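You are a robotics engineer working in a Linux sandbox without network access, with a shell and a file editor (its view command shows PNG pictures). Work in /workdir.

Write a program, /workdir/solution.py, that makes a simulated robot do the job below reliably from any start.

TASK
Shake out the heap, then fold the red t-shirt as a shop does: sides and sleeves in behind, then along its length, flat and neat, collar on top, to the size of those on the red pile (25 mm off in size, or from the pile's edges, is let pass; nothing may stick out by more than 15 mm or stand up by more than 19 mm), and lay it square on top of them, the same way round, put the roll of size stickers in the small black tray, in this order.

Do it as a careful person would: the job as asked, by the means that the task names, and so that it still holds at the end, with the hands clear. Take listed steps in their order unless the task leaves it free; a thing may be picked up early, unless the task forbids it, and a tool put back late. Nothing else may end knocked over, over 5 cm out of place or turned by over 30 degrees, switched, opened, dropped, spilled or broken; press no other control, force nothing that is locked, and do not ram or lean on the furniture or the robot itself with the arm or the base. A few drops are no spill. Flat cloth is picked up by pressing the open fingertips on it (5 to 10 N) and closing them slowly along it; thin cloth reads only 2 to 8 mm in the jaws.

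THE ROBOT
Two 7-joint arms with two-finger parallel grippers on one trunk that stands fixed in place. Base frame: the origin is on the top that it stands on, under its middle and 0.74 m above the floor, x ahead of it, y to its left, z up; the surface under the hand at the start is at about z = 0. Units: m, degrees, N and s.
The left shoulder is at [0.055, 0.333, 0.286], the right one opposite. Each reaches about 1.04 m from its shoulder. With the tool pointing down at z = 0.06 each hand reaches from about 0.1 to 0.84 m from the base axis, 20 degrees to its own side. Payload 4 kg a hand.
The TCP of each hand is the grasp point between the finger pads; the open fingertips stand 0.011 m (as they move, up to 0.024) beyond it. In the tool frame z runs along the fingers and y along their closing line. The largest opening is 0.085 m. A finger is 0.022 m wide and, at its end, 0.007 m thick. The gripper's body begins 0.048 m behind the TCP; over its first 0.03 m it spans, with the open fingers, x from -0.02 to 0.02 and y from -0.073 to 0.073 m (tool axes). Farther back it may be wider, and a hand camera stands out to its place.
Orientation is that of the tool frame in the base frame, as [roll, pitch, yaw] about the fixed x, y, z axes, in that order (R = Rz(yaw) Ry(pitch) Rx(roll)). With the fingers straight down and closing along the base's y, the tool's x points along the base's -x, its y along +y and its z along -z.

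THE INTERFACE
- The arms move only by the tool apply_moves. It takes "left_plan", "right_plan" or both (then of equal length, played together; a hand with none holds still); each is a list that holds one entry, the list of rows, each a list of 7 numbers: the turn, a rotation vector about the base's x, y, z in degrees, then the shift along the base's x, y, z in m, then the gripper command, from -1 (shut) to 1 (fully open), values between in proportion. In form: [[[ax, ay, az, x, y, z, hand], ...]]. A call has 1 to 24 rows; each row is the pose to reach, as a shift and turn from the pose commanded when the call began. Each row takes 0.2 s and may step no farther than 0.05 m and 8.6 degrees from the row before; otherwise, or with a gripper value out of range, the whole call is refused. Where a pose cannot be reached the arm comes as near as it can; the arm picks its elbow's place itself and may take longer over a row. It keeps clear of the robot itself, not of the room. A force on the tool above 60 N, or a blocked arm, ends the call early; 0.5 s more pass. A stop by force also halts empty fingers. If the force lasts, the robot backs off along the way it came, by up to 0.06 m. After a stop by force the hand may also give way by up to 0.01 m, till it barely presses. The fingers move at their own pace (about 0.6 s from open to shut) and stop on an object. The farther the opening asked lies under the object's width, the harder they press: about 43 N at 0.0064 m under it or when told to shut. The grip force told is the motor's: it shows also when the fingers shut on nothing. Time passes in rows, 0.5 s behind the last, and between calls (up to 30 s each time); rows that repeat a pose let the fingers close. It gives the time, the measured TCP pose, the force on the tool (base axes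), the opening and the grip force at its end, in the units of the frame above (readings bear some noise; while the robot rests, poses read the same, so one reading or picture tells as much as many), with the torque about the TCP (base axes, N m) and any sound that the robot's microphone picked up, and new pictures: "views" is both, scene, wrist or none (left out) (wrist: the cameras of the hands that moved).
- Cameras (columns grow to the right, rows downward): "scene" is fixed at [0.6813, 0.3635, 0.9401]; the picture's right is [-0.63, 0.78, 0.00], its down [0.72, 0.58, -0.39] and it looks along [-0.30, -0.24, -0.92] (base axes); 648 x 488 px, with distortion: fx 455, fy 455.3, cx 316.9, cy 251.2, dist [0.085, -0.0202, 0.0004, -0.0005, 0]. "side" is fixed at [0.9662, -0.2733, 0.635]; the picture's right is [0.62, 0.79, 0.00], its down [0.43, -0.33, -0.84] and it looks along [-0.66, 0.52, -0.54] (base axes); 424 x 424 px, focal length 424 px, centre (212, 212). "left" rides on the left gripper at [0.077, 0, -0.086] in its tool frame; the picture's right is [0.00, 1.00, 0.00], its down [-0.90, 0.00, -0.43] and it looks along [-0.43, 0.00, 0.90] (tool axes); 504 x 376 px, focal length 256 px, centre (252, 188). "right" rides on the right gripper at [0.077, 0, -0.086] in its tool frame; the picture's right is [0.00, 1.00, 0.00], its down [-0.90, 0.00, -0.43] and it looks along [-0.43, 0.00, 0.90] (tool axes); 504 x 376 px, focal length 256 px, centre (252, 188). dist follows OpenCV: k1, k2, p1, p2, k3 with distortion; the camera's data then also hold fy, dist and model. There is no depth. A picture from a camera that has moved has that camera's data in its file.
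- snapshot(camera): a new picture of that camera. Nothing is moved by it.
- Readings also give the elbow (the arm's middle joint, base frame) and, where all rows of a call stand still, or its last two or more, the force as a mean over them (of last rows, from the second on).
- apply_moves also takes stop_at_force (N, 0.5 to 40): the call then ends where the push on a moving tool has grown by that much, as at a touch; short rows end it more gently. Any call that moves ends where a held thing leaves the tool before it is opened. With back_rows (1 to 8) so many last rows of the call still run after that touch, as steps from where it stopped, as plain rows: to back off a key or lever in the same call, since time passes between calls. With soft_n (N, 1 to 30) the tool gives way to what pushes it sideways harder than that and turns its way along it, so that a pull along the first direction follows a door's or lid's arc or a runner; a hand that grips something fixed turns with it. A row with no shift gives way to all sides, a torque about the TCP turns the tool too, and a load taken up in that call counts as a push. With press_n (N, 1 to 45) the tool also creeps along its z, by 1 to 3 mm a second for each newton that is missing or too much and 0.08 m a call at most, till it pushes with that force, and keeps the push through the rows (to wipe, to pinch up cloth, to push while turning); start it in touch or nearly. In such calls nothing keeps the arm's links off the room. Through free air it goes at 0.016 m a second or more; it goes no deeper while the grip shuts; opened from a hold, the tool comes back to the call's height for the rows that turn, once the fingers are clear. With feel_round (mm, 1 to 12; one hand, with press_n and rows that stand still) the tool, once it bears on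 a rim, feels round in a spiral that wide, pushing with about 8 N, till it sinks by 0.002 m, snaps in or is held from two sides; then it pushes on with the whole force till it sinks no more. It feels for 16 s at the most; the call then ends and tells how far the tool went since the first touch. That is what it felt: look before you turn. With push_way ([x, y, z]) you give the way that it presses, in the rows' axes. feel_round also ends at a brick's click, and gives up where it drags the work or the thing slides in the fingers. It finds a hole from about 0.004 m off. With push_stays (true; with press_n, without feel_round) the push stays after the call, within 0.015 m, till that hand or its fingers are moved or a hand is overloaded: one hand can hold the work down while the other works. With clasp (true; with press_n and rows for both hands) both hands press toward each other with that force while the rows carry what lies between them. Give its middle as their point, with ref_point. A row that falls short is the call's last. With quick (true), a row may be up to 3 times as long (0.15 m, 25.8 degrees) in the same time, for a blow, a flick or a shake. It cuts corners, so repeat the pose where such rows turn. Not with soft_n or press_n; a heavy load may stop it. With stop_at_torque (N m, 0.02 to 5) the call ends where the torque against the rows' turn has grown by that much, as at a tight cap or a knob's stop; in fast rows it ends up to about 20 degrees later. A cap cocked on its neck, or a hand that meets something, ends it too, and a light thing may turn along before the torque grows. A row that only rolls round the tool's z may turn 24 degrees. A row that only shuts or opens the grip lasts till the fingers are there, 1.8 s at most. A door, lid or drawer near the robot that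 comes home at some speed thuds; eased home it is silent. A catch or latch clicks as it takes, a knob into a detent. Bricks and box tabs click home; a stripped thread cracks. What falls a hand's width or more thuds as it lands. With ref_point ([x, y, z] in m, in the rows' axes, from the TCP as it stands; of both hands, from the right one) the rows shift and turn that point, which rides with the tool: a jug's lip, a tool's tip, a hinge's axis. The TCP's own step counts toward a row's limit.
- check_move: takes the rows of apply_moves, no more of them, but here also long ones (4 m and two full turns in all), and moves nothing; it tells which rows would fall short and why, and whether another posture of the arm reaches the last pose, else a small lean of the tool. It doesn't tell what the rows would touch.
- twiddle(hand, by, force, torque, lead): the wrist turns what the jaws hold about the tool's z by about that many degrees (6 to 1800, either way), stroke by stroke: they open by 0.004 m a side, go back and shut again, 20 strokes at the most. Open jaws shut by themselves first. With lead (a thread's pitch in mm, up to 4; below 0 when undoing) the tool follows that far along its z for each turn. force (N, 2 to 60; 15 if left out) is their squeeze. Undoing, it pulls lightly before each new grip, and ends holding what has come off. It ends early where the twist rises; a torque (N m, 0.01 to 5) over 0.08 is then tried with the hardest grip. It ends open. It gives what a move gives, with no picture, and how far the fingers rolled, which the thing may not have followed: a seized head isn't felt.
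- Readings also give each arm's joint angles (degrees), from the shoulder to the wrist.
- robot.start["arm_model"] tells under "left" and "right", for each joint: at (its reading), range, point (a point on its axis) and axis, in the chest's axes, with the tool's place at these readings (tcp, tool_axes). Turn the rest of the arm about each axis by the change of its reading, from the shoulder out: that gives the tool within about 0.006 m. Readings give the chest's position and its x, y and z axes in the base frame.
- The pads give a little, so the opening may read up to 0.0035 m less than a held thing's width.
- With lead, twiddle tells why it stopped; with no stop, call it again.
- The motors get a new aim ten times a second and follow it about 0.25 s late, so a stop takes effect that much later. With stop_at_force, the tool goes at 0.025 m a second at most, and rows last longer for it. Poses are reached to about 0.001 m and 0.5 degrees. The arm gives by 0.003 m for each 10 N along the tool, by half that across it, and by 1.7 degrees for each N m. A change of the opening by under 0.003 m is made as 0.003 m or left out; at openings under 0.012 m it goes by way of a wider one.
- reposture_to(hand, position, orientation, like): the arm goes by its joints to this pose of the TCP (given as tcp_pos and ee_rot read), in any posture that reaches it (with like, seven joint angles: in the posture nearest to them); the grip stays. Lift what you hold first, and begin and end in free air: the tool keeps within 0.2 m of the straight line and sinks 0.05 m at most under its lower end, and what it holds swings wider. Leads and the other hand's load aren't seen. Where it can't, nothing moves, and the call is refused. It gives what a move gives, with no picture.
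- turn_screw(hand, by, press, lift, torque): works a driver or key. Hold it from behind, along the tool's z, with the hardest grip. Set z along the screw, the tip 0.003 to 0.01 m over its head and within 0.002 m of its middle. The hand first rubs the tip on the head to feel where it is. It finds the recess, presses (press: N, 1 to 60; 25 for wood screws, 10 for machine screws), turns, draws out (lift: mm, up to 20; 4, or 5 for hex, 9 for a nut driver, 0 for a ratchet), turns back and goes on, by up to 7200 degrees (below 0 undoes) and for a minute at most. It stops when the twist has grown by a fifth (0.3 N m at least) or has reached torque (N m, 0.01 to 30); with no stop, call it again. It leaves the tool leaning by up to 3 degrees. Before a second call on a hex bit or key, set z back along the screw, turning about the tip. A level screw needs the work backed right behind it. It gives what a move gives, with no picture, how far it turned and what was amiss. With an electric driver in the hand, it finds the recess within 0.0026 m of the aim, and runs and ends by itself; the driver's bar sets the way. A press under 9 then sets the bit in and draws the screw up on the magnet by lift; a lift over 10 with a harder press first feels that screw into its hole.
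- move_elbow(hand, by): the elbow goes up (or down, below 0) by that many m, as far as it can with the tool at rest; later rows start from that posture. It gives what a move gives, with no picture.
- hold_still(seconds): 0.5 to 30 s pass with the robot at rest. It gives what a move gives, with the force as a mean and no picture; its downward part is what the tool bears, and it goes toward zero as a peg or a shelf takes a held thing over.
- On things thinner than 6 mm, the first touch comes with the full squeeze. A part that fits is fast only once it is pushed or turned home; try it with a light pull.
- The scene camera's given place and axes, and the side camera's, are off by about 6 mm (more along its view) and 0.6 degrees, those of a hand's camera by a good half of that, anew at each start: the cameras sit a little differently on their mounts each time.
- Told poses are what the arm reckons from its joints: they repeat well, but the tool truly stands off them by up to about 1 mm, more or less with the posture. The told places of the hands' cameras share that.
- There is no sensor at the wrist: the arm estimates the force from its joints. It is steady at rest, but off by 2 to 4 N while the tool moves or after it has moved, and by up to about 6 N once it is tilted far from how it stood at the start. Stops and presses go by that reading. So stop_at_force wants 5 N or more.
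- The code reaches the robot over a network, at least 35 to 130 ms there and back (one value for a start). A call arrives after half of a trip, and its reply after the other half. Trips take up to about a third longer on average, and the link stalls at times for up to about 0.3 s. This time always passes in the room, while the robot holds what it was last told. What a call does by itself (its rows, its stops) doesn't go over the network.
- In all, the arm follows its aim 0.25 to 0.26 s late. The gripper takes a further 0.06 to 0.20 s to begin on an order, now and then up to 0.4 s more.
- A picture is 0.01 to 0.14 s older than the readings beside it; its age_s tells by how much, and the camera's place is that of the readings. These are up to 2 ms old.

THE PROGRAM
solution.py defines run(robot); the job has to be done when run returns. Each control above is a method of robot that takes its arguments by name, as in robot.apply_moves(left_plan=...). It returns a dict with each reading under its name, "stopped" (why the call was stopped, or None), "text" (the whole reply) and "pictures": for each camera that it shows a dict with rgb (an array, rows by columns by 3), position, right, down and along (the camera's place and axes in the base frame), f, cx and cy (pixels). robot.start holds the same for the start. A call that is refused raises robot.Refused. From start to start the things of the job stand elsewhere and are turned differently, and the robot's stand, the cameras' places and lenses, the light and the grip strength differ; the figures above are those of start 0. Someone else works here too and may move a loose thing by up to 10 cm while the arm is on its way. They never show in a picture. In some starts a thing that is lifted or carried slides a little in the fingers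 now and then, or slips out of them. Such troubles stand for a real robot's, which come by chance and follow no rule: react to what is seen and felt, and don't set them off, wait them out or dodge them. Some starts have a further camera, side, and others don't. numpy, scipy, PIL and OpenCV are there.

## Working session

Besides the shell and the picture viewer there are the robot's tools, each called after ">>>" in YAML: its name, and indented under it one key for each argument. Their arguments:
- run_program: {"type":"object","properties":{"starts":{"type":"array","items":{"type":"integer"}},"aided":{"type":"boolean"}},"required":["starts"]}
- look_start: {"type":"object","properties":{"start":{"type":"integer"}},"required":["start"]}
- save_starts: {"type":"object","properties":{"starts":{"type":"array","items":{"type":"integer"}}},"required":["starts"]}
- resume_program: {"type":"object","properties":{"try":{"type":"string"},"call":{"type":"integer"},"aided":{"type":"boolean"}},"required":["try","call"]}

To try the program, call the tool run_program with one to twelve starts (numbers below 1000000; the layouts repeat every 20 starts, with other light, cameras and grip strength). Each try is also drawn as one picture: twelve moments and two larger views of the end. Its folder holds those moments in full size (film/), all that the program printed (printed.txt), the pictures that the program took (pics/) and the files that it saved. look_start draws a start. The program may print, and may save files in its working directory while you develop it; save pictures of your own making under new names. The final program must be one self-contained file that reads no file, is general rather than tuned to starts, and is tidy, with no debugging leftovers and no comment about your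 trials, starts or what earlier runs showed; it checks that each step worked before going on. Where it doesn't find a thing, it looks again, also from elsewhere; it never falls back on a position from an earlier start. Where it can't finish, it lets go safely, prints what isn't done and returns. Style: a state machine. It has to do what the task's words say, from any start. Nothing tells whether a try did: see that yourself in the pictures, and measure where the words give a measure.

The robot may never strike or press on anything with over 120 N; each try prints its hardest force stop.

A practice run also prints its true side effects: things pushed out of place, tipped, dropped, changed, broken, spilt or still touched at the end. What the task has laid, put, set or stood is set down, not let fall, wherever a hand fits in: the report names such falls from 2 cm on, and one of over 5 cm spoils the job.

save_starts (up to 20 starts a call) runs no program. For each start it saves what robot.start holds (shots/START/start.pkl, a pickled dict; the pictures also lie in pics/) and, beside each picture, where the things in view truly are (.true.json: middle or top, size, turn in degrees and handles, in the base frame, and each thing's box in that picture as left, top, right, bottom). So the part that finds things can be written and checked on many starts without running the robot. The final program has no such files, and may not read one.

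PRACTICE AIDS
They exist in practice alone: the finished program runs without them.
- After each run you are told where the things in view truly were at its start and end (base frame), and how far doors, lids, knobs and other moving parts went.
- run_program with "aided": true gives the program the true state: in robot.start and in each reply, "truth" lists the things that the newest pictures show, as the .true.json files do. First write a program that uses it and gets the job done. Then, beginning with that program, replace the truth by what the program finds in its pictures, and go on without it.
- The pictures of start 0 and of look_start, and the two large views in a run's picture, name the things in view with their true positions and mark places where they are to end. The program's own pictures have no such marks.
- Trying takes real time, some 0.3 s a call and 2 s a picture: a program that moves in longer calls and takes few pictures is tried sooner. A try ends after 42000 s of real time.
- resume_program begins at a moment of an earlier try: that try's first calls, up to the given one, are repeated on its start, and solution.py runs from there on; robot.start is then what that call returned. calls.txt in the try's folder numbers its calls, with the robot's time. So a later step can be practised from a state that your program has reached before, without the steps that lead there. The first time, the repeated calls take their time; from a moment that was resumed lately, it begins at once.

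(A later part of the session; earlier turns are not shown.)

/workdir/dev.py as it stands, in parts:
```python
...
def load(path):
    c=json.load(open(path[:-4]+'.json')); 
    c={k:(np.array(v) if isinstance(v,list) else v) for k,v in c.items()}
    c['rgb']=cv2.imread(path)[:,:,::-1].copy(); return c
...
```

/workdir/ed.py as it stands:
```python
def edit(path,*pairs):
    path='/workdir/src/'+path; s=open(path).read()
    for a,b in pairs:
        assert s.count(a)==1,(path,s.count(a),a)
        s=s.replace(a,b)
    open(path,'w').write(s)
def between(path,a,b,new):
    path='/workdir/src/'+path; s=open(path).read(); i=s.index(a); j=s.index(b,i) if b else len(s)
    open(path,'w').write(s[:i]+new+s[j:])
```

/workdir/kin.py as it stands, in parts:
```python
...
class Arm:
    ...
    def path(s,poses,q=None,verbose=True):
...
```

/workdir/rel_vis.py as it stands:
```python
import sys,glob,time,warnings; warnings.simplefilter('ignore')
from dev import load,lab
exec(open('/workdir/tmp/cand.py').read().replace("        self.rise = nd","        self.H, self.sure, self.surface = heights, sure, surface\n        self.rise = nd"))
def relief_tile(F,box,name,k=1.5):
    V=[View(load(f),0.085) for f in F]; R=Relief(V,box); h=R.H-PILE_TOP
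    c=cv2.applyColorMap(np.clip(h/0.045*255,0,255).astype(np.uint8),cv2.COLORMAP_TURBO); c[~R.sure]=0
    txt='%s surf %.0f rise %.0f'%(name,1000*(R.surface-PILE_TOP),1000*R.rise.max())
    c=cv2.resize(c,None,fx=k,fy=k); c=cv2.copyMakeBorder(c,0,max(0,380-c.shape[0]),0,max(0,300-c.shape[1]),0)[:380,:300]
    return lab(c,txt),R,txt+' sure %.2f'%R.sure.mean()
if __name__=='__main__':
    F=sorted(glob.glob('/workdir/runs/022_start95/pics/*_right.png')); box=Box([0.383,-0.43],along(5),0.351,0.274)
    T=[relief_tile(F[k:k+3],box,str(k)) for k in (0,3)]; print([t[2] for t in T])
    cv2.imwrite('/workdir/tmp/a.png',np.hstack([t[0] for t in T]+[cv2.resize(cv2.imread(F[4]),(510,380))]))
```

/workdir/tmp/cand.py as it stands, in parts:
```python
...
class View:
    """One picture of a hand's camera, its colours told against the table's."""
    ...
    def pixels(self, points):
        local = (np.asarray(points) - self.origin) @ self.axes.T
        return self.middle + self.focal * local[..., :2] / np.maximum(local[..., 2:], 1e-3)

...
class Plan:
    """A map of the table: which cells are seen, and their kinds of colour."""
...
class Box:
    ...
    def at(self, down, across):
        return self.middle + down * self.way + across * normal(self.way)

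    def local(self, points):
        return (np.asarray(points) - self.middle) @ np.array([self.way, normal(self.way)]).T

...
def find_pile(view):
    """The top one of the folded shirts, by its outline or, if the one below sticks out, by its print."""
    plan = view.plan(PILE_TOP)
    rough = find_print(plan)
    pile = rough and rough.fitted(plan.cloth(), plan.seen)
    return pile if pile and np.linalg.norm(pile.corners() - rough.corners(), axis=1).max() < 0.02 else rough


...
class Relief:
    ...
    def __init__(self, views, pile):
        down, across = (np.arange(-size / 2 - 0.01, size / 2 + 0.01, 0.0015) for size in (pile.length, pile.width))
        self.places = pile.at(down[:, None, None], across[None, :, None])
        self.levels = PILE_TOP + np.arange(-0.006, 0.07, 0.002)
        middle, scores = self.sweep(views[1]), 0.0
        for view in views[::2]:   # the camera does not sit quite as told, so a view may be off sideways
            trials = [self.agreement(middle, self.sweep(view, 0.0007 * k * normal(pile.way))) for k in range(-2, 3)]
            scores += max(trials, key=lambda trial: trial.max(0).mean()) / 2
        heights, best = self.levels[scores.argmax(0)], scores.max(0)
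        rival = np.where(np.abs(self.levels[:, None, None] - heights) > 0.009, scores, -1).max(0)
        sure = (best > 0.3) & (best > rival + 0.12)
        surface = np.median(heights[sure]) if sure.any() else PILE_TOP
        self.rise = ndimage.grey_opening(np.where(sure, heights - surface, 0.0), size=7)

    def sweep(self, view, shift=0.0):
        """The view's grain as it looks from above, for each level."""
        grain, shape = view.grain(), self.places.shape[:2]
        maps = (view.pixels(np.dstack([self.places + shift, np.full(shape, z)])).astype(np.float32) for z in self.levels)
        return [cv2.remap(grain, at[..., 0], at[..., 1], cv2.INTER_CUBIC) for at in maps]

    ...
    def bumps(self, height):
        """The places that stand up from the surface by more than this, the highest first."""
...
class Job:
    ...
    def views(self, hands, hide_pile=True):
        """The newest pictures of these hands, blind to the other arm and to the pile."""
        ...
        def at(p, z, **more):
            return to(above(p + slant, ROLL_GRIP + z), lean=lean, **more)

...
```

>>> run_program:
  starts: [100,103,104,105,106,109,110,111,112,114,116,118]

```text
start 100: the program ran to its end; ended at 606 s after 270 calls; force stops 0; side effects: none; picture: runs/023_start100/film.png
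truly, at the start (base frame, m): red t-shirt middle [0.494, -0.005, 0.041], its own corners (two of the hem, then the upper outer ends) [[0.399, -0.018, 0.009], [0.502, 0.017, 0.001], [0.408, -0.112, 0.008], [0.419, 0.059, 0.001]], the middle of its top edge [0.6, -0.039, 0.004], 12% lying open; roll of size stickers middle [0.647, 0.333, 0.014], turned 79.0 degrees; band tray top [0.481, 0.351, 0.004], turned 115.0 degrees; small black tray middle [0.481, 0.351, 0.013], turned 115.0 degrees; pink face towel middle [0.41, 0.616, 0.033], its own corners [[0.42, 0.584, 0.007], [0.365, 0.708, 0.027], [0.468, 0.6, 0.007], [0.384, 0.518, 0.043]], 18% lying open; towel basket middle [0.395, 0.62, 0.05], turned 90.0 degrees; folded red t-shirt middle [0.481, -0.397, 0.029], turned 92.0 degrees; folded red t-shirt middle [0.476, -0.402, 0.009], turned 89.0 degrees
truly, at the end (base frame, m): red t-shirt middle [0.509, -0.396, 0.051], its own corners (two of the hem, then the upper outer ends) [[0.357, -0.441, 0.042], [0.387, -0.397, 0.053], [0.525, -0.424, 0.044], [0.518, -0.397, 0.064]], the middle of its top edge [0.329, -0.406, 0.041], 28% lying open; roll of size stickers middle [0.486, 0.359, 0.018], turned 80.0 degrees; band tray top [0.483, 0.355, 0.004], turned 115.0 degrees; small black tray middle [0.483, 0.355, 0.013], turned 115.0 degrees; pink face towel middle [0.41, 0.616, 0.033], its own corners [[0.42, 0.584, 0.007], [0.365, 0.708, 0.027], [0.468, 0.6, 0.007], [0.384, 0.518, 0.043]], 18% lying open; towel basket middle [0.395, 0.62, 0.05], turned 90.0 degrees; folded red t-shirt middle [0.481, -0.397, 0.029], turned 92.0 degrees; folded red t-shirt middle [0.476, -0.402, 0.009], turned 89.0 degrees
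Setback in flatten: the shirt does not lie flat on the pile.
Setback in take_off: the shirt cannot be pinched.
Setback in take_off: the shirt cannot be pinched.
Setback in take_off: the shirt cannot be pinched.
Setback in take_off: the shirt cannot be pinched.
Setback in take_off: the shirt cannot be pinched.
Setback in take_off: the shirt cannot be pinched.
Setback in take_off: the shirt cannot be pinched.
Setback in take_off: the shirt cannot be pinched.
Setback in take_off: the shirt cannot be pinched.
Setback in take_off: the shirt cannot be pinched.
Setback in take_off: the shirt cannot be pinched.
Setback in take_off: the shirt cannot be pinched.
Setback in take_off: the shirt cannot be pinched.
Setback in take_off: the shirt cannot be pinched.
Setback in take_off: the shirt cannot be pinched.
Setback in take_off: the shirt cannot be pinched.
Setback in take_off: the shirt cannot be pinched.
Setback in take_off: the shirt cannot be pinched.
Setback in take_off: the shirt cannot be pinched.
Not done: the shirt does not lie folded on the pile.

start 103: the program ran to its end; ended at 388 s after 149 calls; force stops 0; side effects: none; picture: runs/023_start103/film.png
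truly, at the start (base frame, m): red t-shirt middle [0.494, -0.005, 0.041], its own corners (two of the hem, then the upper outer ends) [[0.399, -0.018, 0.009], [0.502, 0.017, 0.001], [0.408, -0.112, 0.008], [0.419, 0.059, 0.001]], the middle of its top edge [0.6, -0.039, 0.004], 12% lying open; roll of size stickers middle [0.642, 0.337, 0.014], turned 95.0 degrees; band tray top [0.505, 0.343, 0.004], turned 108.0 degrees; small black tray middle [0.505, 0.343, 0.013], turned 108.0 degrees; pink face towel middle [0.41, 0.616, 0.033], its own corners [[0.42, 0.584, 0.007], [0.365, 0.708, 0.027], [0.468, 0.6, 0.007], [0.384, 0.518, 0.043]], 18% lying open; towel basket middle [0.395, 0.62, 0.05], turned 90.0 degrees
truly, at the end (base frame, m): red t-shirt middle [0.496, -0.394, 0.05], its own corners (two of the hem, then the upper outer ends) [[0.339, -0.513, 0.044], [0.376, -0.406, 0.049], [0.503, -0.36, 0.052], [0.487, -0.364, 0.061]], the middle of its top edge [0.323, -0.429, 0.041], 28% lying open; roll of size stickers middle [0.507, 0.35, 0.018], turned 94.0 degrees; band tray top [0.505, 0.347, 0.004], turned 109.0 degrees; small black tray middle [0.505, 0.347, 0.013], turned 109.0 degrees; pink face towel middle [0.41, 0.616, 0.033], its own corners [[0.42, 0.584, 0.007], [0.365, 0.708, 0.027], [0.468, 0.6, 0.007], [0.384, 0.518, 0.043]], 18% lying open; towel basket middle [0.395, 0.62, 0.05], turned 90.0 degrees; folded red t-shirt middle [0.475, -0.398, 0.029], turned 102.0 degrees; folded red t-shirt middle [0.474, -0.408, 0.009], turned 99.0 degrees
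Done.

start 104: the program ran to its end; ended at 448 s after 163 calls; force stops 0; side effects: none; picture: runs/023_start104/film.png
truly, at the start (base frame, m): red t-shirt middle [0.406, -0.135, 0.041], its own corners (two of the hem, then the upper outer ends) [[0.501, -0.122, 0.009], [0.398, -0.157, 0.001], [0.492, -0.028, 0.008], [0.481, -0.199, 0.001]], the middle of its top edge [0.3, -0.101, 0.004], 12% lying open; roll of size stickers middle [0.598, 0.216, 0.014], turned 114.0 degrees; band tray top [0.379, 0.248, 0.004], turned 71.0 degrees; small black tray middle [0.379, 0.248, 0.013], turned 71.0 degrees; pink face towel middle [0.31, 0.516, 0.033], its own corners [[0.32, 0.484, 0.007], [0.265, 0.608, 0.027], [0.368, 0.5, 0.007], [0.284, 0.418, 0.043]], 18% lying open; towel basket middle [0.295, 0.52, 0.05], turned 90.0 degrees
truly, at the end (base frame, m): red t-shirt middle [0.355, -0.454, 0.05], its own corners (two of the hem, then the upper outer ends) [[0.205, -0.553, 0.041], [0.232, -0.444, 0.055], [0.347, -0.395, 0.048], [0.328, -0.399, 0.056]], the middle of its top edge [0.173, -0.473, 0.041], 28% lying open; roll of size stickers middle [0.38, 0.251, 0.018], turned 116.0 degrees; band tray top [0.381, 0.25, 0.004], turned 71.0 degrees; small black tray middle [0.381, 0.25, 0.013], turned 71.0 degrees; pink face towel middle [0.31, 0.516, 0.033], its own corners [[0.32, 0.484, 0.007], [0.265, 0.608, 0.027], [0.368, 0.5, 0.007], [0.284, 0.418, 0.043]], 18% lying open; towel basket middle [0.295, 0.52, 0.05], turned 90.0 degrees; folded red t-shirt middle [0.335, -0.459, 0.029], turned 95.0 degrees; folded red t-shirt middle [0.332, -0.468, 0.009], turned 93.0 degrees
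Done.

start 105: the program ran to its end; ended at 904 s after 356 calls; force stops 0; side effects: none; picture: runs/023_start105/film.png
truly, at the start (base frame, m): red t-shirt middle [0.494, 0.195, 0.041], its own corners (two of the hem, then the upper outer ends) [[0.399, 0.182, 0.009], [0.502, 0.217, 0.001], [0.408, 0.088, 0.008], [0.419, 0.259, 0.001]], the middle of its top edge [0.6, 0.161, 0.004], 12% lying open; roll of size stickers middle [0.69, 0.504, 0.014], turned 123.0 degrees; band tray top [0.528, 0.548, 0.004], turned 90.0 degrees; small black tray middle [0.528, 0.548, 0.013], turned 90.0 degrees; folded red t-shirt middle [0.515, -0.214, 0.029], turned 92.0 degrees; folded red t-shirt middle [0.51, -0.219, 0.009], turned 89.0 degrees
truly, at the end (base frame, m): red t-shirt middle [0.54, -0.212, 0.051], its own corners (two of the hem, then the upper outer ends) [[0.365, -0.342, 0.044], [0.416, -0.208, 0.048], [0.569, -0.183, 0.059], [0.558, -0.198, 0.066]], the middle of its top edge [0.36, -0.207, 0.041], 28% lying open; roll of size stickers middle [0.535, 0.553, 0.018], turned 126.0 degrees; band tray top [0.529, 0.55, 0.004], turned 91.0 degrees; small black tray middle [0.529, 0.55, 0.013], turned 91.0 degrees; pink face towel middle [0.41, 0.816, 0.033], its own corners [[0.42, 0.784, 0.007], [0.365, 0.908, 0.027], [0.468, 0.8, 0.007], [0.384, 0.718, 0.043]], 18% lying open; towel basket middle [0.395, 0.82, 0.05], turned 90.0 degrees; folded red t-shirt middle [0.515, -0.214, 0.029], turned 92.0 degrees; folded red t-shirt middle [0.51, -0.219, 0.009], turned 89.0 degrees
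Setback in inspect: the shirt does not lie square on the pile.
Setback in take_shoulder: the shirt does not lie spread between a cuff and its hem.
Setback in take_shoulder: the shirt does not lie spread between a cuff and its hem.
Setback in take_shoulder: the shirt was lifted by its other sleeve.
Setback in fold_length: the collar end has slipped from the fingers.
Done.

start 106: the program ran to its end; ended at 761 s after 267 calls; force stops 0; side effects: none; picture: runs/023_start106/film.png
truly, at the start (base frame, m): red t-shirt middle [0.506, -0.035, 0.041], its own corners (two of the hem, then the upper outer ends) [[0.601, -0.022, 0.009], [0.498, -0.057, 0.001], [0.592, 0.072, 0.008], [0.581, -0.099, 0.001]], the middle of its top edge [0.4, -0.001, 0.004], 12% lying open; roll of size stickers middle [0.659, 0.32, 0.014], turned 102.0 degrees; band tray top [0.494, 0.361, 0.004], turned 59.0 degrees; small black tray middle [0.494, 0.361, 0.013], turned 59.0 degrees
truly, at the end (base frame, m): red t-shirt middle [0.495, -0.407, 0.05], its own corners (two of the hem, then the upper outer ends) [[0.334, -0.469, 0.041], [0.384, -0.318, 0.048], [0.493, -0.337, 0.048], [0.502, -0.379, 0.062]], the middle of its top edge [0.312, -0.382, 0.041], 29% lying open; roll of size stickers middle [0.496, 0.368, 0.018], turned 94.0 degrees; band tray top [0.494, 0.363, 0.004], turned 58.0 degrees; small black tray middle [0.494, 0.363, 0.013], turned 58.0 degrees; pink face towel middle [0.41, 0.616, 0.033], its own corners [[0.42, 0.584, 0.007], [0.365, 0.708, 0.027], [0.468, 0.6, 0.007], [0.384, 0.518, 0.043]], 18% lying open; towel basket middle [0.395, 0.62, 0.05], turned 90.0 degrees; folded red t-shirt middle [0.465, -0.405, 0.029], turned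 81.0 degrees; folded red t-shirt middle [0.461, -0.406, 0.009], turned 79.0 degrees
Setback in fold_near: a layer of the hem has slipped from the fingers.
Setback in fold_far: the far corners have moved.
Setback in fold_far: the far corners have moved.
Setback in fold_far: the far corners have moved.
Setback in take_shoulder: the shirt does not lie spread between a cuff and its hem.
Done.

start 109: the program ran to its end; ended at 439 s after 173 calls; force stops 0; side effects: none; picture: runs/023_start109/film.png
truly, at the start (base frame, m): red t-shirt middle [0.494, 0.095, 0.041], its own corners (two of the hem, then the upper outer ends) [[0.399, 0.082, 0.009], [0.502, 0.117, 0.001], [0.408, -0.012, 0.008], [0.419, 0.159, 0.001]], the middle of its top edge [0.6, 0.061, 0.004], 12% lying open; roll of size stickers middle [0.69, 0.423, 0.014], turned 84.0 degrees; band tray top [0.479, 0.463, 0.004], turned 94.0 degrees; small black tray middle [0.479, 0.463, 0.013], turned 94.0 degrees; pink face towel middle [0.41, 0.716, 0.033], its own corners [[0.42, 0.684, 0.007], [0.365, 0.808, 0.027], [0.468, 0.7, 0.007], [0.384, 0.618, 0.043]], 18% lying open; towel basket middle [0.395, 0.72, 0.05], turned 90.0 degrees
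truly, at the end (base frame, m): red t-shirt middle [0.544, -0.294, 0.05], its own corners (two of the hem, then the upper outer ends) [[0.401, -0.416, 0.045], [0.413, -0.284, 0.051], [0.535, -0.319, 0.044], [0.52, -0.264, 0.06]], the middle of its top edge [0.374, -0.325, 0.041], 27% lying open; roll of size stickers middle [0.484, 0.461, 0.018], turned 83.0 degrees; band tray top [0.482, 0.462, 0.004], turned 94.0 degrees; small black tray middle [0.482, 0.462, 0.013], turned 94.0 degrees; pink face towel middle [0.41, 0.716, 0.033], its own corners [[0.42, 0.684, 0.007], [0.365, 0.808, 0.027], [0.468, 0.7, 0.007], [0.384, 0.618, 0.043]], 18% lying open; towel basket middle [0.395, 0.72, 0.05], turned 90.0 degrees; folded red t-shirt middle [0.531, -0.3, 0.029], turned 105.0 degrees; folded red t-shirt middle [0.53, -0.307, 0.009], turned 103.0 degrees
Setback in spread: the cloth has slipped from the fingers.
Done.

start 110: the program ran to its end; ended at 390 s after 154 calls; force stops 0; side effects: none; picture: runs/023_start110/film.png
truly, at the start (base frame, m): red t-shirt middle [0.506, -0.035, 0.041], its own corners (two of the hem, then the upper outer ends) [[0.601, -0.022, 0.009], [0.498, -0.057, 0.001], [0.592, 0.072, 0.008], [0.581, -0.099, 0.001]], the middle of its top edge [0.4, -0.001, 0.004], 12% lying open; roll of size stickers middle [0.652, 0.304, 0.014], turned 72.0 degrees; band tray top [0.526, 0.353, 0.004], turned 76.0 degrees; small black tray middle [0.526, 0.353, 0.013], turned 76.0 degrees; pink face towel middle [0.41, 0.616, 0.033], its own corners [[0.42, 0.584, 0.007], [0.365, 0.708, 0.027], [0.468, 0.6, 0.007], [0.384, 0.518, 0.043]], 18% lying open; towel basket middle [0.395, 0.62, 0.05], turned 90.0 degrees
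truly, at the end (base frame, m): red t-shirt middle [0.473, -0.406, 0.05], its own corners (two of the hem, then the upper outer ends) [[0.321, -0.419, 0.043], [0.35, -0.348, 0.053], [0.449, -0.476, 0.048], [0.451, -0.352, 0.052]], the middle of its top edge [0.294, -0.364, 0.041], 27% lying open; roll of size stickers middle [0.525, 0.359, 0.018], turned 71.0 degrees; band tray top [0.526, 0.355, 0.004], turned 76.0 degrees; small black tray middle [0.526, 0.355, 0.013], turned 76.0 degrees; pink face towel middle [0.41, 0.616, 0.033], its own corners [[0.42, 0.584, 0.007], [0.365, 0.708, 0.027], [0.468, 0.6, 0.007], [0.384, 0.518, 0.043]], 18% lying open; towel basket middle [0.395, 0.62, 0.05], turned 90.0 degrees; folded red t-shirt middle [0.448, -0.406, 0.029], turned 83.0 degrees; folded red t-shirt middle [0.444, -0.406, 0.009], turned 80.0 degrees
Done.

start 111: the program ran to its end; ended at 641 s after 246 calls; force stops 0; side effects: none; picture: runs/023_start111/film.png
truly, at the start (base frame, m): red t-shirt middle [0.456, -0.085, 0.041], its own corners (two of the hem, then the upper outer ends) [[0.551, -0.072, 0.009], [0.448, -0.107, 0.001], [0.542, 0.022, 0.008], [0.531, -0.149, 0.001]], the middle of its top edge [0.35, -0.051, 0.004], 12% lying open; roll of size stickers middle [0.646, 0.263, 0.014], turned 84.0 degrees; band tray top [0.478, 0.314, 0.004], turned 102.0 degrees; small black tray middle [0.478, 0.314, 0.013], turned 102.0 degrees; pink face towel middle [0.36, 0.566, 0.033], its own corners [[0.37, 0.534, 0.007], [0.315, 0.658, 0.027], [0.418, 0.55, 0.007], [0.334, 0.468, 0.043]], 18% lying open; towel basket middle [0.345, 0.57, 0.05], turned 90.0 degrees; folded red t-shirt middle [0.383, -0.46, 0.029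], turned 86.0 degrees; folded red t-shirt middle [0.378, -0.458, 0.009], turned 83.0 degrees
truly, at the end (base frame, m): red t-shirt middle [0.464, 0.096, 0.045], its own corners (two of the hem, then the upper outer ends) [[0.354, 0.116, 0.006], [0.441, -0.102, 0.022], [0.421, 0.102, 0.023], [0.53, 0.165, 0.001]], the middle of its top edge [0.399, 0.099, 0.007], 14% lying open; roll of size stickers middle [0.673, 0.492, 0.014], turned 91.0 degrees; band tray top [0.478, 0.319, 0.004], turned 101.0 degrees; small black tray middle [0.478, 0.319, 0.013], turned 101.0 degrees; pink face towel middle [0.36, 0.566, 0.033], its own corners [[0.37, 0.534, 0.007], [0.315, 0.658, 0.027], [0.418, 0.55, 0.007], [0.334, 0.468, 0.043]], 18% lying open; towel basket middle [0.345, 0.57, 0.05], turned 90.0 degrees; folded red t-shirt middle [0.383, -0.46, 0.029], turned 86.0 degrees; folded red t-shirt middle [0.378, -0.458, 0.009], turned 83.0 degrees
Setback in fold_near: a layer of the hem has slipped from the fingers.
Setback in flatten: the shirt does not lie flat on the pile.
Setback in shake: the shirt did not hang from a corner.
Setback in take_shoulder: the shirt does not lie spread between a cuff and its hem.
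Not done: the shirt does not lie folded on the pile; the roll of stickers is not in the tray.

start 112: the program ran to its end; ended at 631 s after 231 calls; force stops 0; side effects: none; picture: runs/023_start112/film.png
truly, at the start (base frame, m): red t-shirt middle [0.406, -0.035, 0.041], its own corners (two of the hem, then the upper outer ends) [[0.501, -0.022, 0.009], [0.398, -0.057, 0.001], [0.492, 0.072, 0.008], [0.481, -0.099, 0.001]], the middle of its top edge [0.3, -0.001, 0.004], 12% lying open; roll of size stickers middle [0.581, 0.313, 0.014], turned 112.0 degrees; band tray top [0.416, 0.341, 0.004], turned 92.0 degrees; small black tray middle [0.416, 0.341, 0.013], turned 92.0 degrees; pink face towel middle [0.31, 0.616, 0.033], its own corners [[0.32, 0.584, 0.007], [0.265, 0.708, 0.027], [0.368, 0.6, 0.007], [0.284, 0.518, 0.043]], 18% lying open; towel basket middle [0.295, 0.62, 0.05], turned 90.0 degrees
truly, at the end (base frame, m): red t-shirt middle [0.404, 0.119, 0.037], its own corners (two of the hem, then the upper outer ends) [[0.345, 0.051, 0.01], [0.331, -0.005, 0.03], [0.355, 0.113, 0.001], [0.427, 0.207, 0.007]], the middle of its top edge [0.373, 0.243, 0.002], 15% lying open; roll of size stickers middle [0.622, 0.542, 0.014], turned 112.0 degrees; band tray top [0.423, 0.344, 0.004], turned 93.0 degrees; small black tray middle [0.423, 0.344, 0.013], turned 93.0 degrees; pink face towel middle [0.31, 0.616, 0.033], its own corners [[0.32, 0.584, 0.007], [0.265, 0.708, 0.027], [0.368, 0.6, 0.007], [0.284, 0.518, 0.043]], 18% lying open; towel basket middle [0.295, 0.62, 0.05], turned 90.0 degrees; folded red t-shirt middle [0.405, -0.444, 0.029], turned 93.0 degrees; folded red t-shirt middle [0.401, -0.451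, 0.009], turned 91.0 degrees
Setback in fold_length: the collar end has slipped from the fingers.
Setback in flatten: the shirt does not lie flat on the pile.
Setback in take_shoulder: the shirt does not lie spread between a cuff and its hem.
Setback in take_shoulder: the shirt does not lie spread between a cuff and its hem.
Not done: the shirt does not lie folded on the pile; the roll of stickers is not in the tray.

start 114: the program ran to its end; ended at 60 s after 22 calls; force stops 0; side effects: none; picture: runs/023_start114/film.png
truly, at the start (base frame, m): red t-shirt middle [0.406, -0.135, 0.041], its own corners (two of the hem, then the upper outer ends) [[0.501, -0.122, 0.009], [0.398, -0.157, 0.001], [0.492, -0.028, 0.008], [0.481, -0.199, 0.001]], the middle of its top edge [0.3, -0.101, 0.004], 12% lying open; roll of size stickers middle [0.555, 0.221, 0.014], turned 111.0 degrees; band tray top [0.426, 0.261, 0.004], turned 77.0 degrees; small black tray middle [0.426, 0.261, 0.013], turned 77.0 degrees
truly, at the end (base frame, m): red t-shirt middle [0.406, -0.135, 0.041], its own corners (two of the hem, then the upper outer ends) [[0.501, -0.122, 0.009], [0.398, -0.157, 0.001], [0.492, -0.028, 0.008], [0.481, -0.199, 0.001]], the middle of its top edge [0.3, -0.101, 0.004], 12% lying open; roll of size stickers middle [0.552, 0.232, 0.014], turned 116.0 degrees; band tray top [0.426, 0.261, 0.004], turned 77.0 degrees; small black tray middle [0.426, 0.261, 0.013], turned 77.0 degrees; pink face towel middle [0.31, 0.516, 0.033], its own corners [[0.32, 0.484, 0.007], [0.265, 0.608, 0.027], [0.368, 0.5, 0.007], [0.284, 0.418, 0.043]], 18% lying open
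Setback in clear_roll: the roll was not carried.
Setback in clear_roll: the roll was not carried.
Setback in clear_roll: the roll was not carried.
Setback in clear_roll: the roll was not carried.
Not done: the shirt does not lie folded on the pile; the roll of stickers is not in the tray.

start 116: the program ran to its end; ended at 642 s after 230 calls; force stops 0; side effects: none; picture: runs/023_start116/film.png
truly, at the start (base frame, m): red t-shirt middle [0.494, -0.005, 0.041], its own corners (two of the hem, then the upper outer ends) [[0.399, -0.018, 0.009], [0.502, 0.017, 0.001], [0.408, -0.112, 0.008], [0.419, 0.059, 0.001]], the middle of its top edge [0.6, -0.039, 0.004], 12% lying open; roll of size stickers middle [0.656, 0.321, 0.014], turned 84.0 degrees; band tray top [0.496, 0.363, 0.004], turned 87.0 degrees; small black tray middle [0.496, 0.363, 0.013], turned 87.0 degrees; pink face towel middle [0.41, 0.616, 0.033], its own corners [[0.42, 0.584, 0.007], [0.365, 0.708, 0.027], [0.468, 0.6, 0.007], [0.384, 0.518, 0.043]], 18% lying open; towel basket middle [0.395, 0.62, 0.05], turned 90.0 degrees
truly, at the end (base frame, m): red t-shirt middle [0.355, -0.016, 0.008], its own corners (two of the hem, then the upper outer ends) [[0.526, 0.103, 0.015], [0.268, 0.383, 0.008], [0.626, 0.103, 0.001], [0.282, -0.382, 0.002]], the middle of its top edge [0.484, -0.238, 0.011], 56% lying open; roll of size stickers middle [0.734, 0.544, 0.014], turned 85.0 degrees; band tray top [0.498, 0.358, 0.004], turned 86.0 degrees; small black tray middle [0.498, 0.358, 0.013], turned 86.0 degrees; pink face towel middle [0.41, 0.616, 0.033], its own corners [[0.42, 0.584, 0.007], [0.365, 0.708, 0.027], [0.468, 0.6, 0.007], [0.384, 0.518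, 0.043]], 18% lying open; towel basket middle [0.395, 0.62, 0.05], turned 90.0 degrees; folded red t-shirt middle [0.501, -0.391, 0.029], turned 92.0 degrees; folded red t-shirt middle [0.497, -0.397, 0.009], turned 90.0 degrees
Setback in flatten: the shirt does not lie flat on the pile.
Setback in shake: the shirt did not hang from a corner.
Setback in take_shoulder: the shirt does not lie spread between a cuff and its hem.
Setback in take_shoulder: the shirt does not lie spread between a cuff and its hem.
Setback in take_shoulder: the shirt was lifted by its other sleeve.
Not done: the shirt does not lie folded on the pile; the roll of stickers is not in the tray.

start 118: the program ran to its end; ended at 405 s after 151 calls; force stops 0; side effects: none; picture: runs/023_start118/film.png
truly, at the start (base frame, m): red t-shirt middle [0.394, -0.005, 0.041], its own corners (two of the hem, then the upper outer ends) [[0.299, -0.018, 0.009], [0.402, 0.017, 0.001], [0.308, -0.112, 0.008], [0.319, 0.059, 0.001]], the middle of its top edge [0.5, -0.039, 0.004], 12% lying open; roll of size stickers middle [0.551, 0.308, 0.014], turned 100.0 degrees; band tray top [0.378, 0.35, 0.004], turned 106.0 degrees; small black tray middle [0.378, 0.35, 0.013], turned 106.0 degrees; pink face towel middle [0.31, 0.616, 0.033], its own corners [[0.32, 0.584, 0.007], [0.265, 0.708, 0.027], [0.368, 0.6, 0.007], [0.284, 0.518, 0.043]], 18% lying open; towel basket middle [0.295, 0.62, 0.05], turned 90.0 degrees
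truly, at the end (base frame, m): red t-shirt middle [0.361, -0.437, 0.05], its own corners (two of the hem, then the upper outer ends) [[0.201, -0.521, 0.041], [0.206, -0.405, 0.044], [0.398, -0.459, 0.045], [0.348, -0.41, 0.049]], the middle of its top edge [0.18, -0.454, 0.041], 28% lying open; roll of size stickers middle [0.385, 0.342, 0.018], turned 95.0 degrees; band tray top [0.383, 0.346, 0.004], turned 106.0 degrees; small black tray middle [0.383, 0.346, 0.013], turned 106.0 degrees; pink face towel middle [0.31, 0.616, 0.033], its own corners [[0.32, 0.584, 0.007], [0.265, 0.708, 0.027], [0.368, 0.6, 0.007], [0.284, 0.518, 0.043]], 18% lying open; towel basket middle [0.295, 0.62, 0.05], turned 90.0 degrees; folded red t-shirt middle [0.348, -0.442, 0.029], turned 95.0 degrees; folded red t-shirt middle [0.344, -0.451, 0.009], turned 93.0 degrees
Done.
```

```bash
cd /workdir
cat > rel_run.py <<'EOF'
"""relief maps of every scan in a run"""
from rel_vis import *
def scans(run,s):
    R=sorted(glob.glob(f'/workdir/runs/{run:03d}_start{s}/pics/*_right.png')); box=find_pile(View(load(R[2]),0.085))
    import json
    pos=[np.array(json.load(open(f[:-4]+'.json'))['position']) for f in R]
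    hit=lambda p,d: abs(p[2]-0.41)<0.01 and np.linalg.norm(p[:2]-box.at(d,0))<0.03
    return box,[R[i:i+3] for i in range(len(R)-2) if all(hit(pos[i+j],d) for j,d in enumerate((-0.1,0,0.1)))]
if __name__=='__main__':
    run=int(sys.argv[1]); T=[]
    for s in map(int,sys.argv[2:]):
        box,S=scans(run,s)
        for k,F in enumerate(S):
            im,R,txt=relief_tile(F,box,f'{s}.{k}'); print(txt,[os.path.basename(f)[:3] for f in F],[np.round(box.local(p),3).tolist() for p in R.bumps(0.011)]); T.append(im)
    T+=[T[0]*0]*(-len(T)%6); cv2.imwrite('/workdir/tmp/a.png',np.vstack([np.hstack(T[i:i+6]) for i in range(0,len(T),6)]))
EOF
sed -i '1s/^/import os\n/' rel_run.py; python rel_run.py 23 100 111 112 116
```

```text
100.0 surf 16 rise 22 sure 0.84 ['171', '174', '175'] [[-0.184, -0.144], [-0.184, -0.108], [0.122, 0.114]]
100.1 surf 16 rise 22 sure 0.84 ['183', '184', '185'] [[-0.184, -0.114], [0.121, 0.114]]
100.2 surf 16 rise 52 sure 0.84 ['191', '192', '193'] [[-0.17, 0.025], [-0.184, 0.058], [-0.184, -0.12]]
111.0 surf 22 rise 48 sure 0.81 ['211', '213', '215'] [[-0.185, 0.049], [0.184, -0.042], [0.184, -0.147], [-0.158, 0.021], [0.115, -0.147]]
111.1 surf 22 rise 48 sure 0.80 ['226', '229', '230'] [[-0.185, 0.038], [0.184, -0.054], [0.184, -0.097]]
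111.2 surf 22 rise 48 sure 0.82 ['237', '238', '240'] [[-0.185, 0.045], [0.184, -0.052], [-0.185, 0.125], [-0.161, 0.02], [0.124, -0.147]]
112.0 surf 18 rise 24 sure 0.80 ['194', '196', '197'] [[-0.177, 0.127], [-0.185, 0.025], [0.01, 0.145], [-0.185, -0.011]]
112.1 surf 16 rise 22 sure 0.81 ['207', '209', '210'] [[-0.176, 0.127]]
112.2 surf 18 rise 22 sure 0.80 ['215', '217', '218'] [[-0.185, 0.124]]
116.0 surf 16 rise 50 sure 0.77 ['159', '162', '163'] [[-0.184, 0.076], [0.164, -0.052], [0.036, 0.141], [-0.1, -0.104], [-0.051, -0.113], [0.068, 0.124]]
116.1 surf 16 rise 12 sure 0.79 ['177', '178', '179'] [[-0.123, -0.106]]
116.2 surf 16 rise 32 sure 0.77 ['183', '185', '186'] [[0.164, -0.074], [-0.061, -0.112], [0.032, 0.145], [0.183, -0.146]]
```

View /workdir/tmp/a.png

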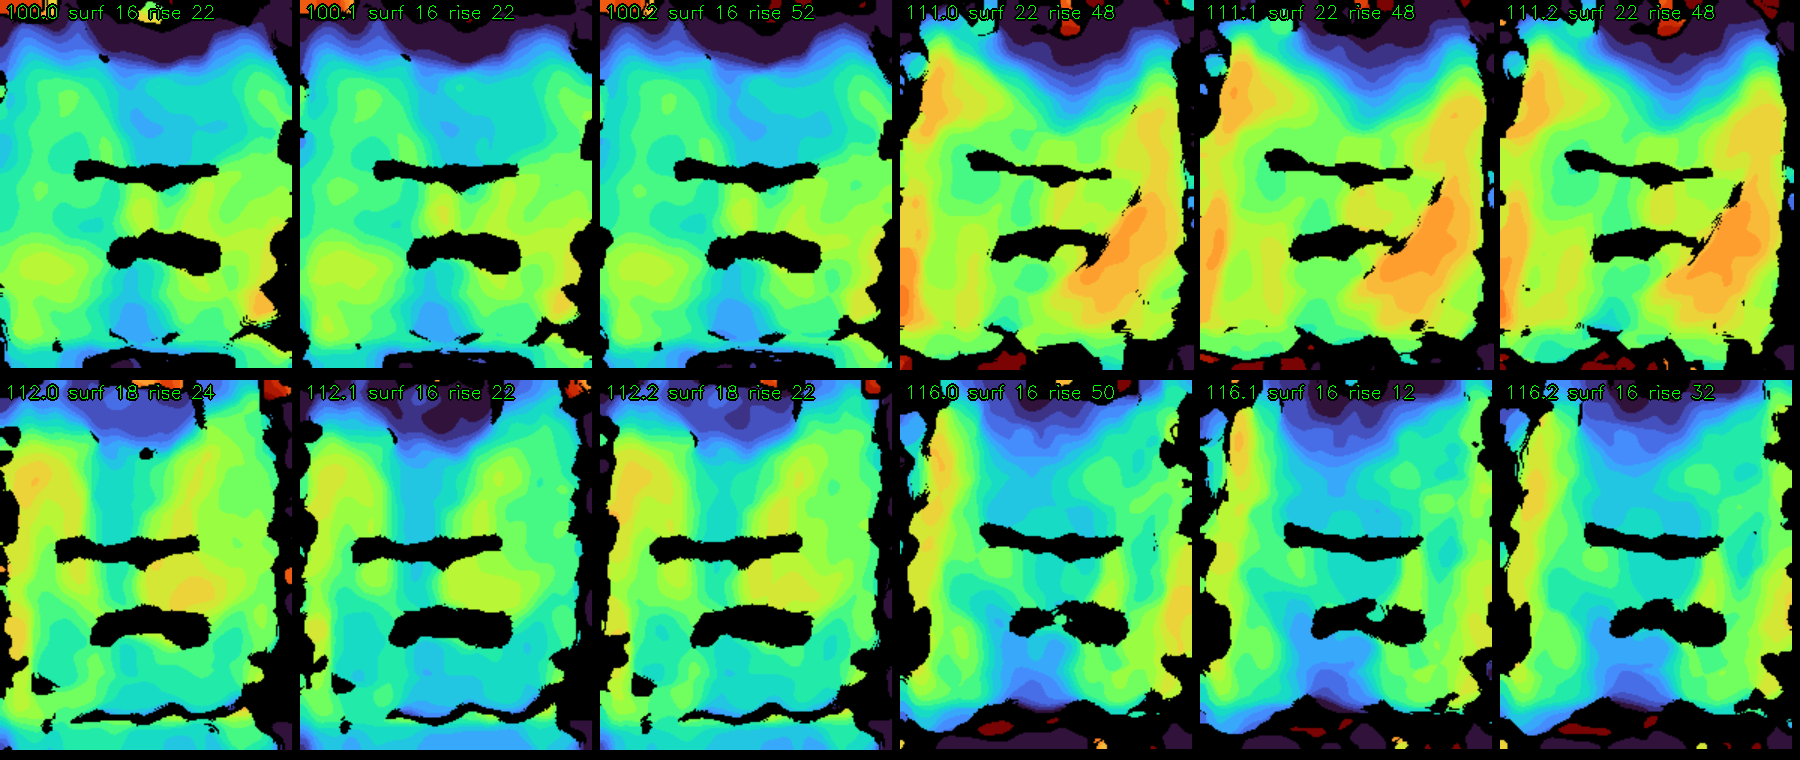

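```bash
cd /workdir; python - <<'EOF'
from ed import *
edit('40_cloth.py',("""        sure = (best > 0.3) & (best > rival + 0.12)
""","""        sure = (best > 0.3) & (best > rival + 0.12) & self.is_red(views[1], heights)
"""),
("""    def sweep(self, view, shift=0.0):""","""    def is_red(self, view, heights):
        \"\"\"Which places lie well within plain red cloth; the table and the print mislead.\"\"\"
        at = view.pixels(np.dstack([self.places, heights])).astype(np.float32)
        image = cv2.remap(view.image, at[..., 0], at[..., 1], cv2.INTER_LINEAR)
        return ndimage.binary_erosion(Plan(image[..., :3], image[..., 3] > 0.99, None).red, iterations=2)

    def sweep(self, view, shift=0.0):"""))
EOF
python final.py tmp/cand.py; python rel_run.py 23 100 103 104 105 106 109 110 111 112 116 118
```

```text
1553 lines
100.0 surf 16 rise 10 sure 0.53 ['171', '174', '175'] []
100.1 surf 16 rise 10 sure 0.53 ['183', '184', '185'] []
100.2 surf 16 rise 8 sure 0.53 ['191', '192', '193'] []
103.0 surf 20 rise 10 sure 0.43 ['166', '168', '169'] []
104.0 surf 24 rise 12 sure 0.47 ['169', '170', '172'] [[-0.083, -0.103]]
104.1 surf 24 rise 10 sure 0.48 ['181', '182', '184'] []
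105.0 surf 22 rise 24 sure 0.47 ['156', '159', '160'] [[0.078, -0.05], [-0.006, -0.038], [0.01, -0.069], [0.052, -0.026], [0.036, 0.099]]
105.1 surf 22 rise 20 sure 0.48 ['171', '172', '173'] [[0.076, -0.05], [0.037, 0.098], [0.112, -0.05], [-0.023, -0.023], [0.048, -0.029]]
105.2 surf 22 rise 16 sure 0.48 ['179', '180', '181'] [[0.076, -0.051], [0.051, -0.027], [-0.021, -0.026], [0.036, 0.099]]
105.3 surf 20 rise 10 sure 0.47 ['375', '377', '378'] []
105.4 surf 20 rise 10 sure 0.48 ['388', '390', '391'] []
106.0 surf 22 rise 8 sure 0.51 ['296', '297', '298'] []
109.0 surf 20 rise 12 sure 0.47 ['171', '173', '175'] [[0.07, -0.123]]
109.1 surf 22 rise 10 sure 0.49 ['182', '183', '184'] []
109.2 surf 20 rise 12 sure 0.49 ['191', '192', '193'] [[0.111, -0.122]]
110.0 surf 14 rise 10 sure 0.48 ['158', '159', '161'] []
110.1 surf 14 rise 8 sure 0.49 ['165', '166', '167'] []
110.2 surf 14 rise 10 sure 0.48 ['172', '173', '174'] []
111.0 surf 22 rise 10 sure 0.50 ['211', '213', '215'] []
111.1 surf 22 rise 10 sure 0.50 ['226', '229', '230'] []
111.2 surf 22 rise 10 sure 0.50 ['237', '238', '240'] []
112.0 surf 20 rise 8 sure 0.47 ['194', '196', '197'] []
112.1 surf 18 rise 8 sure 0.48 ['207', '209', '210'] []
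112.2 surf 20 rise 8 sure 0.48 ['215', '217', '218'] []
116.0 surf 18 rise 10 sure 0.50 ['159', '162', '163'] []
116.1 surf 16 rise 12 sure 0.51 ['177', '178', '179'] [[-0.123, -0.106]]
116.2 surf 16 rise 12 sure 0.50 ['183', '185', '186'] [[-0.061, -0.112]]
118.0 surf 20 rise 8 sure 0.52 ['166', '168', '170'] []
```

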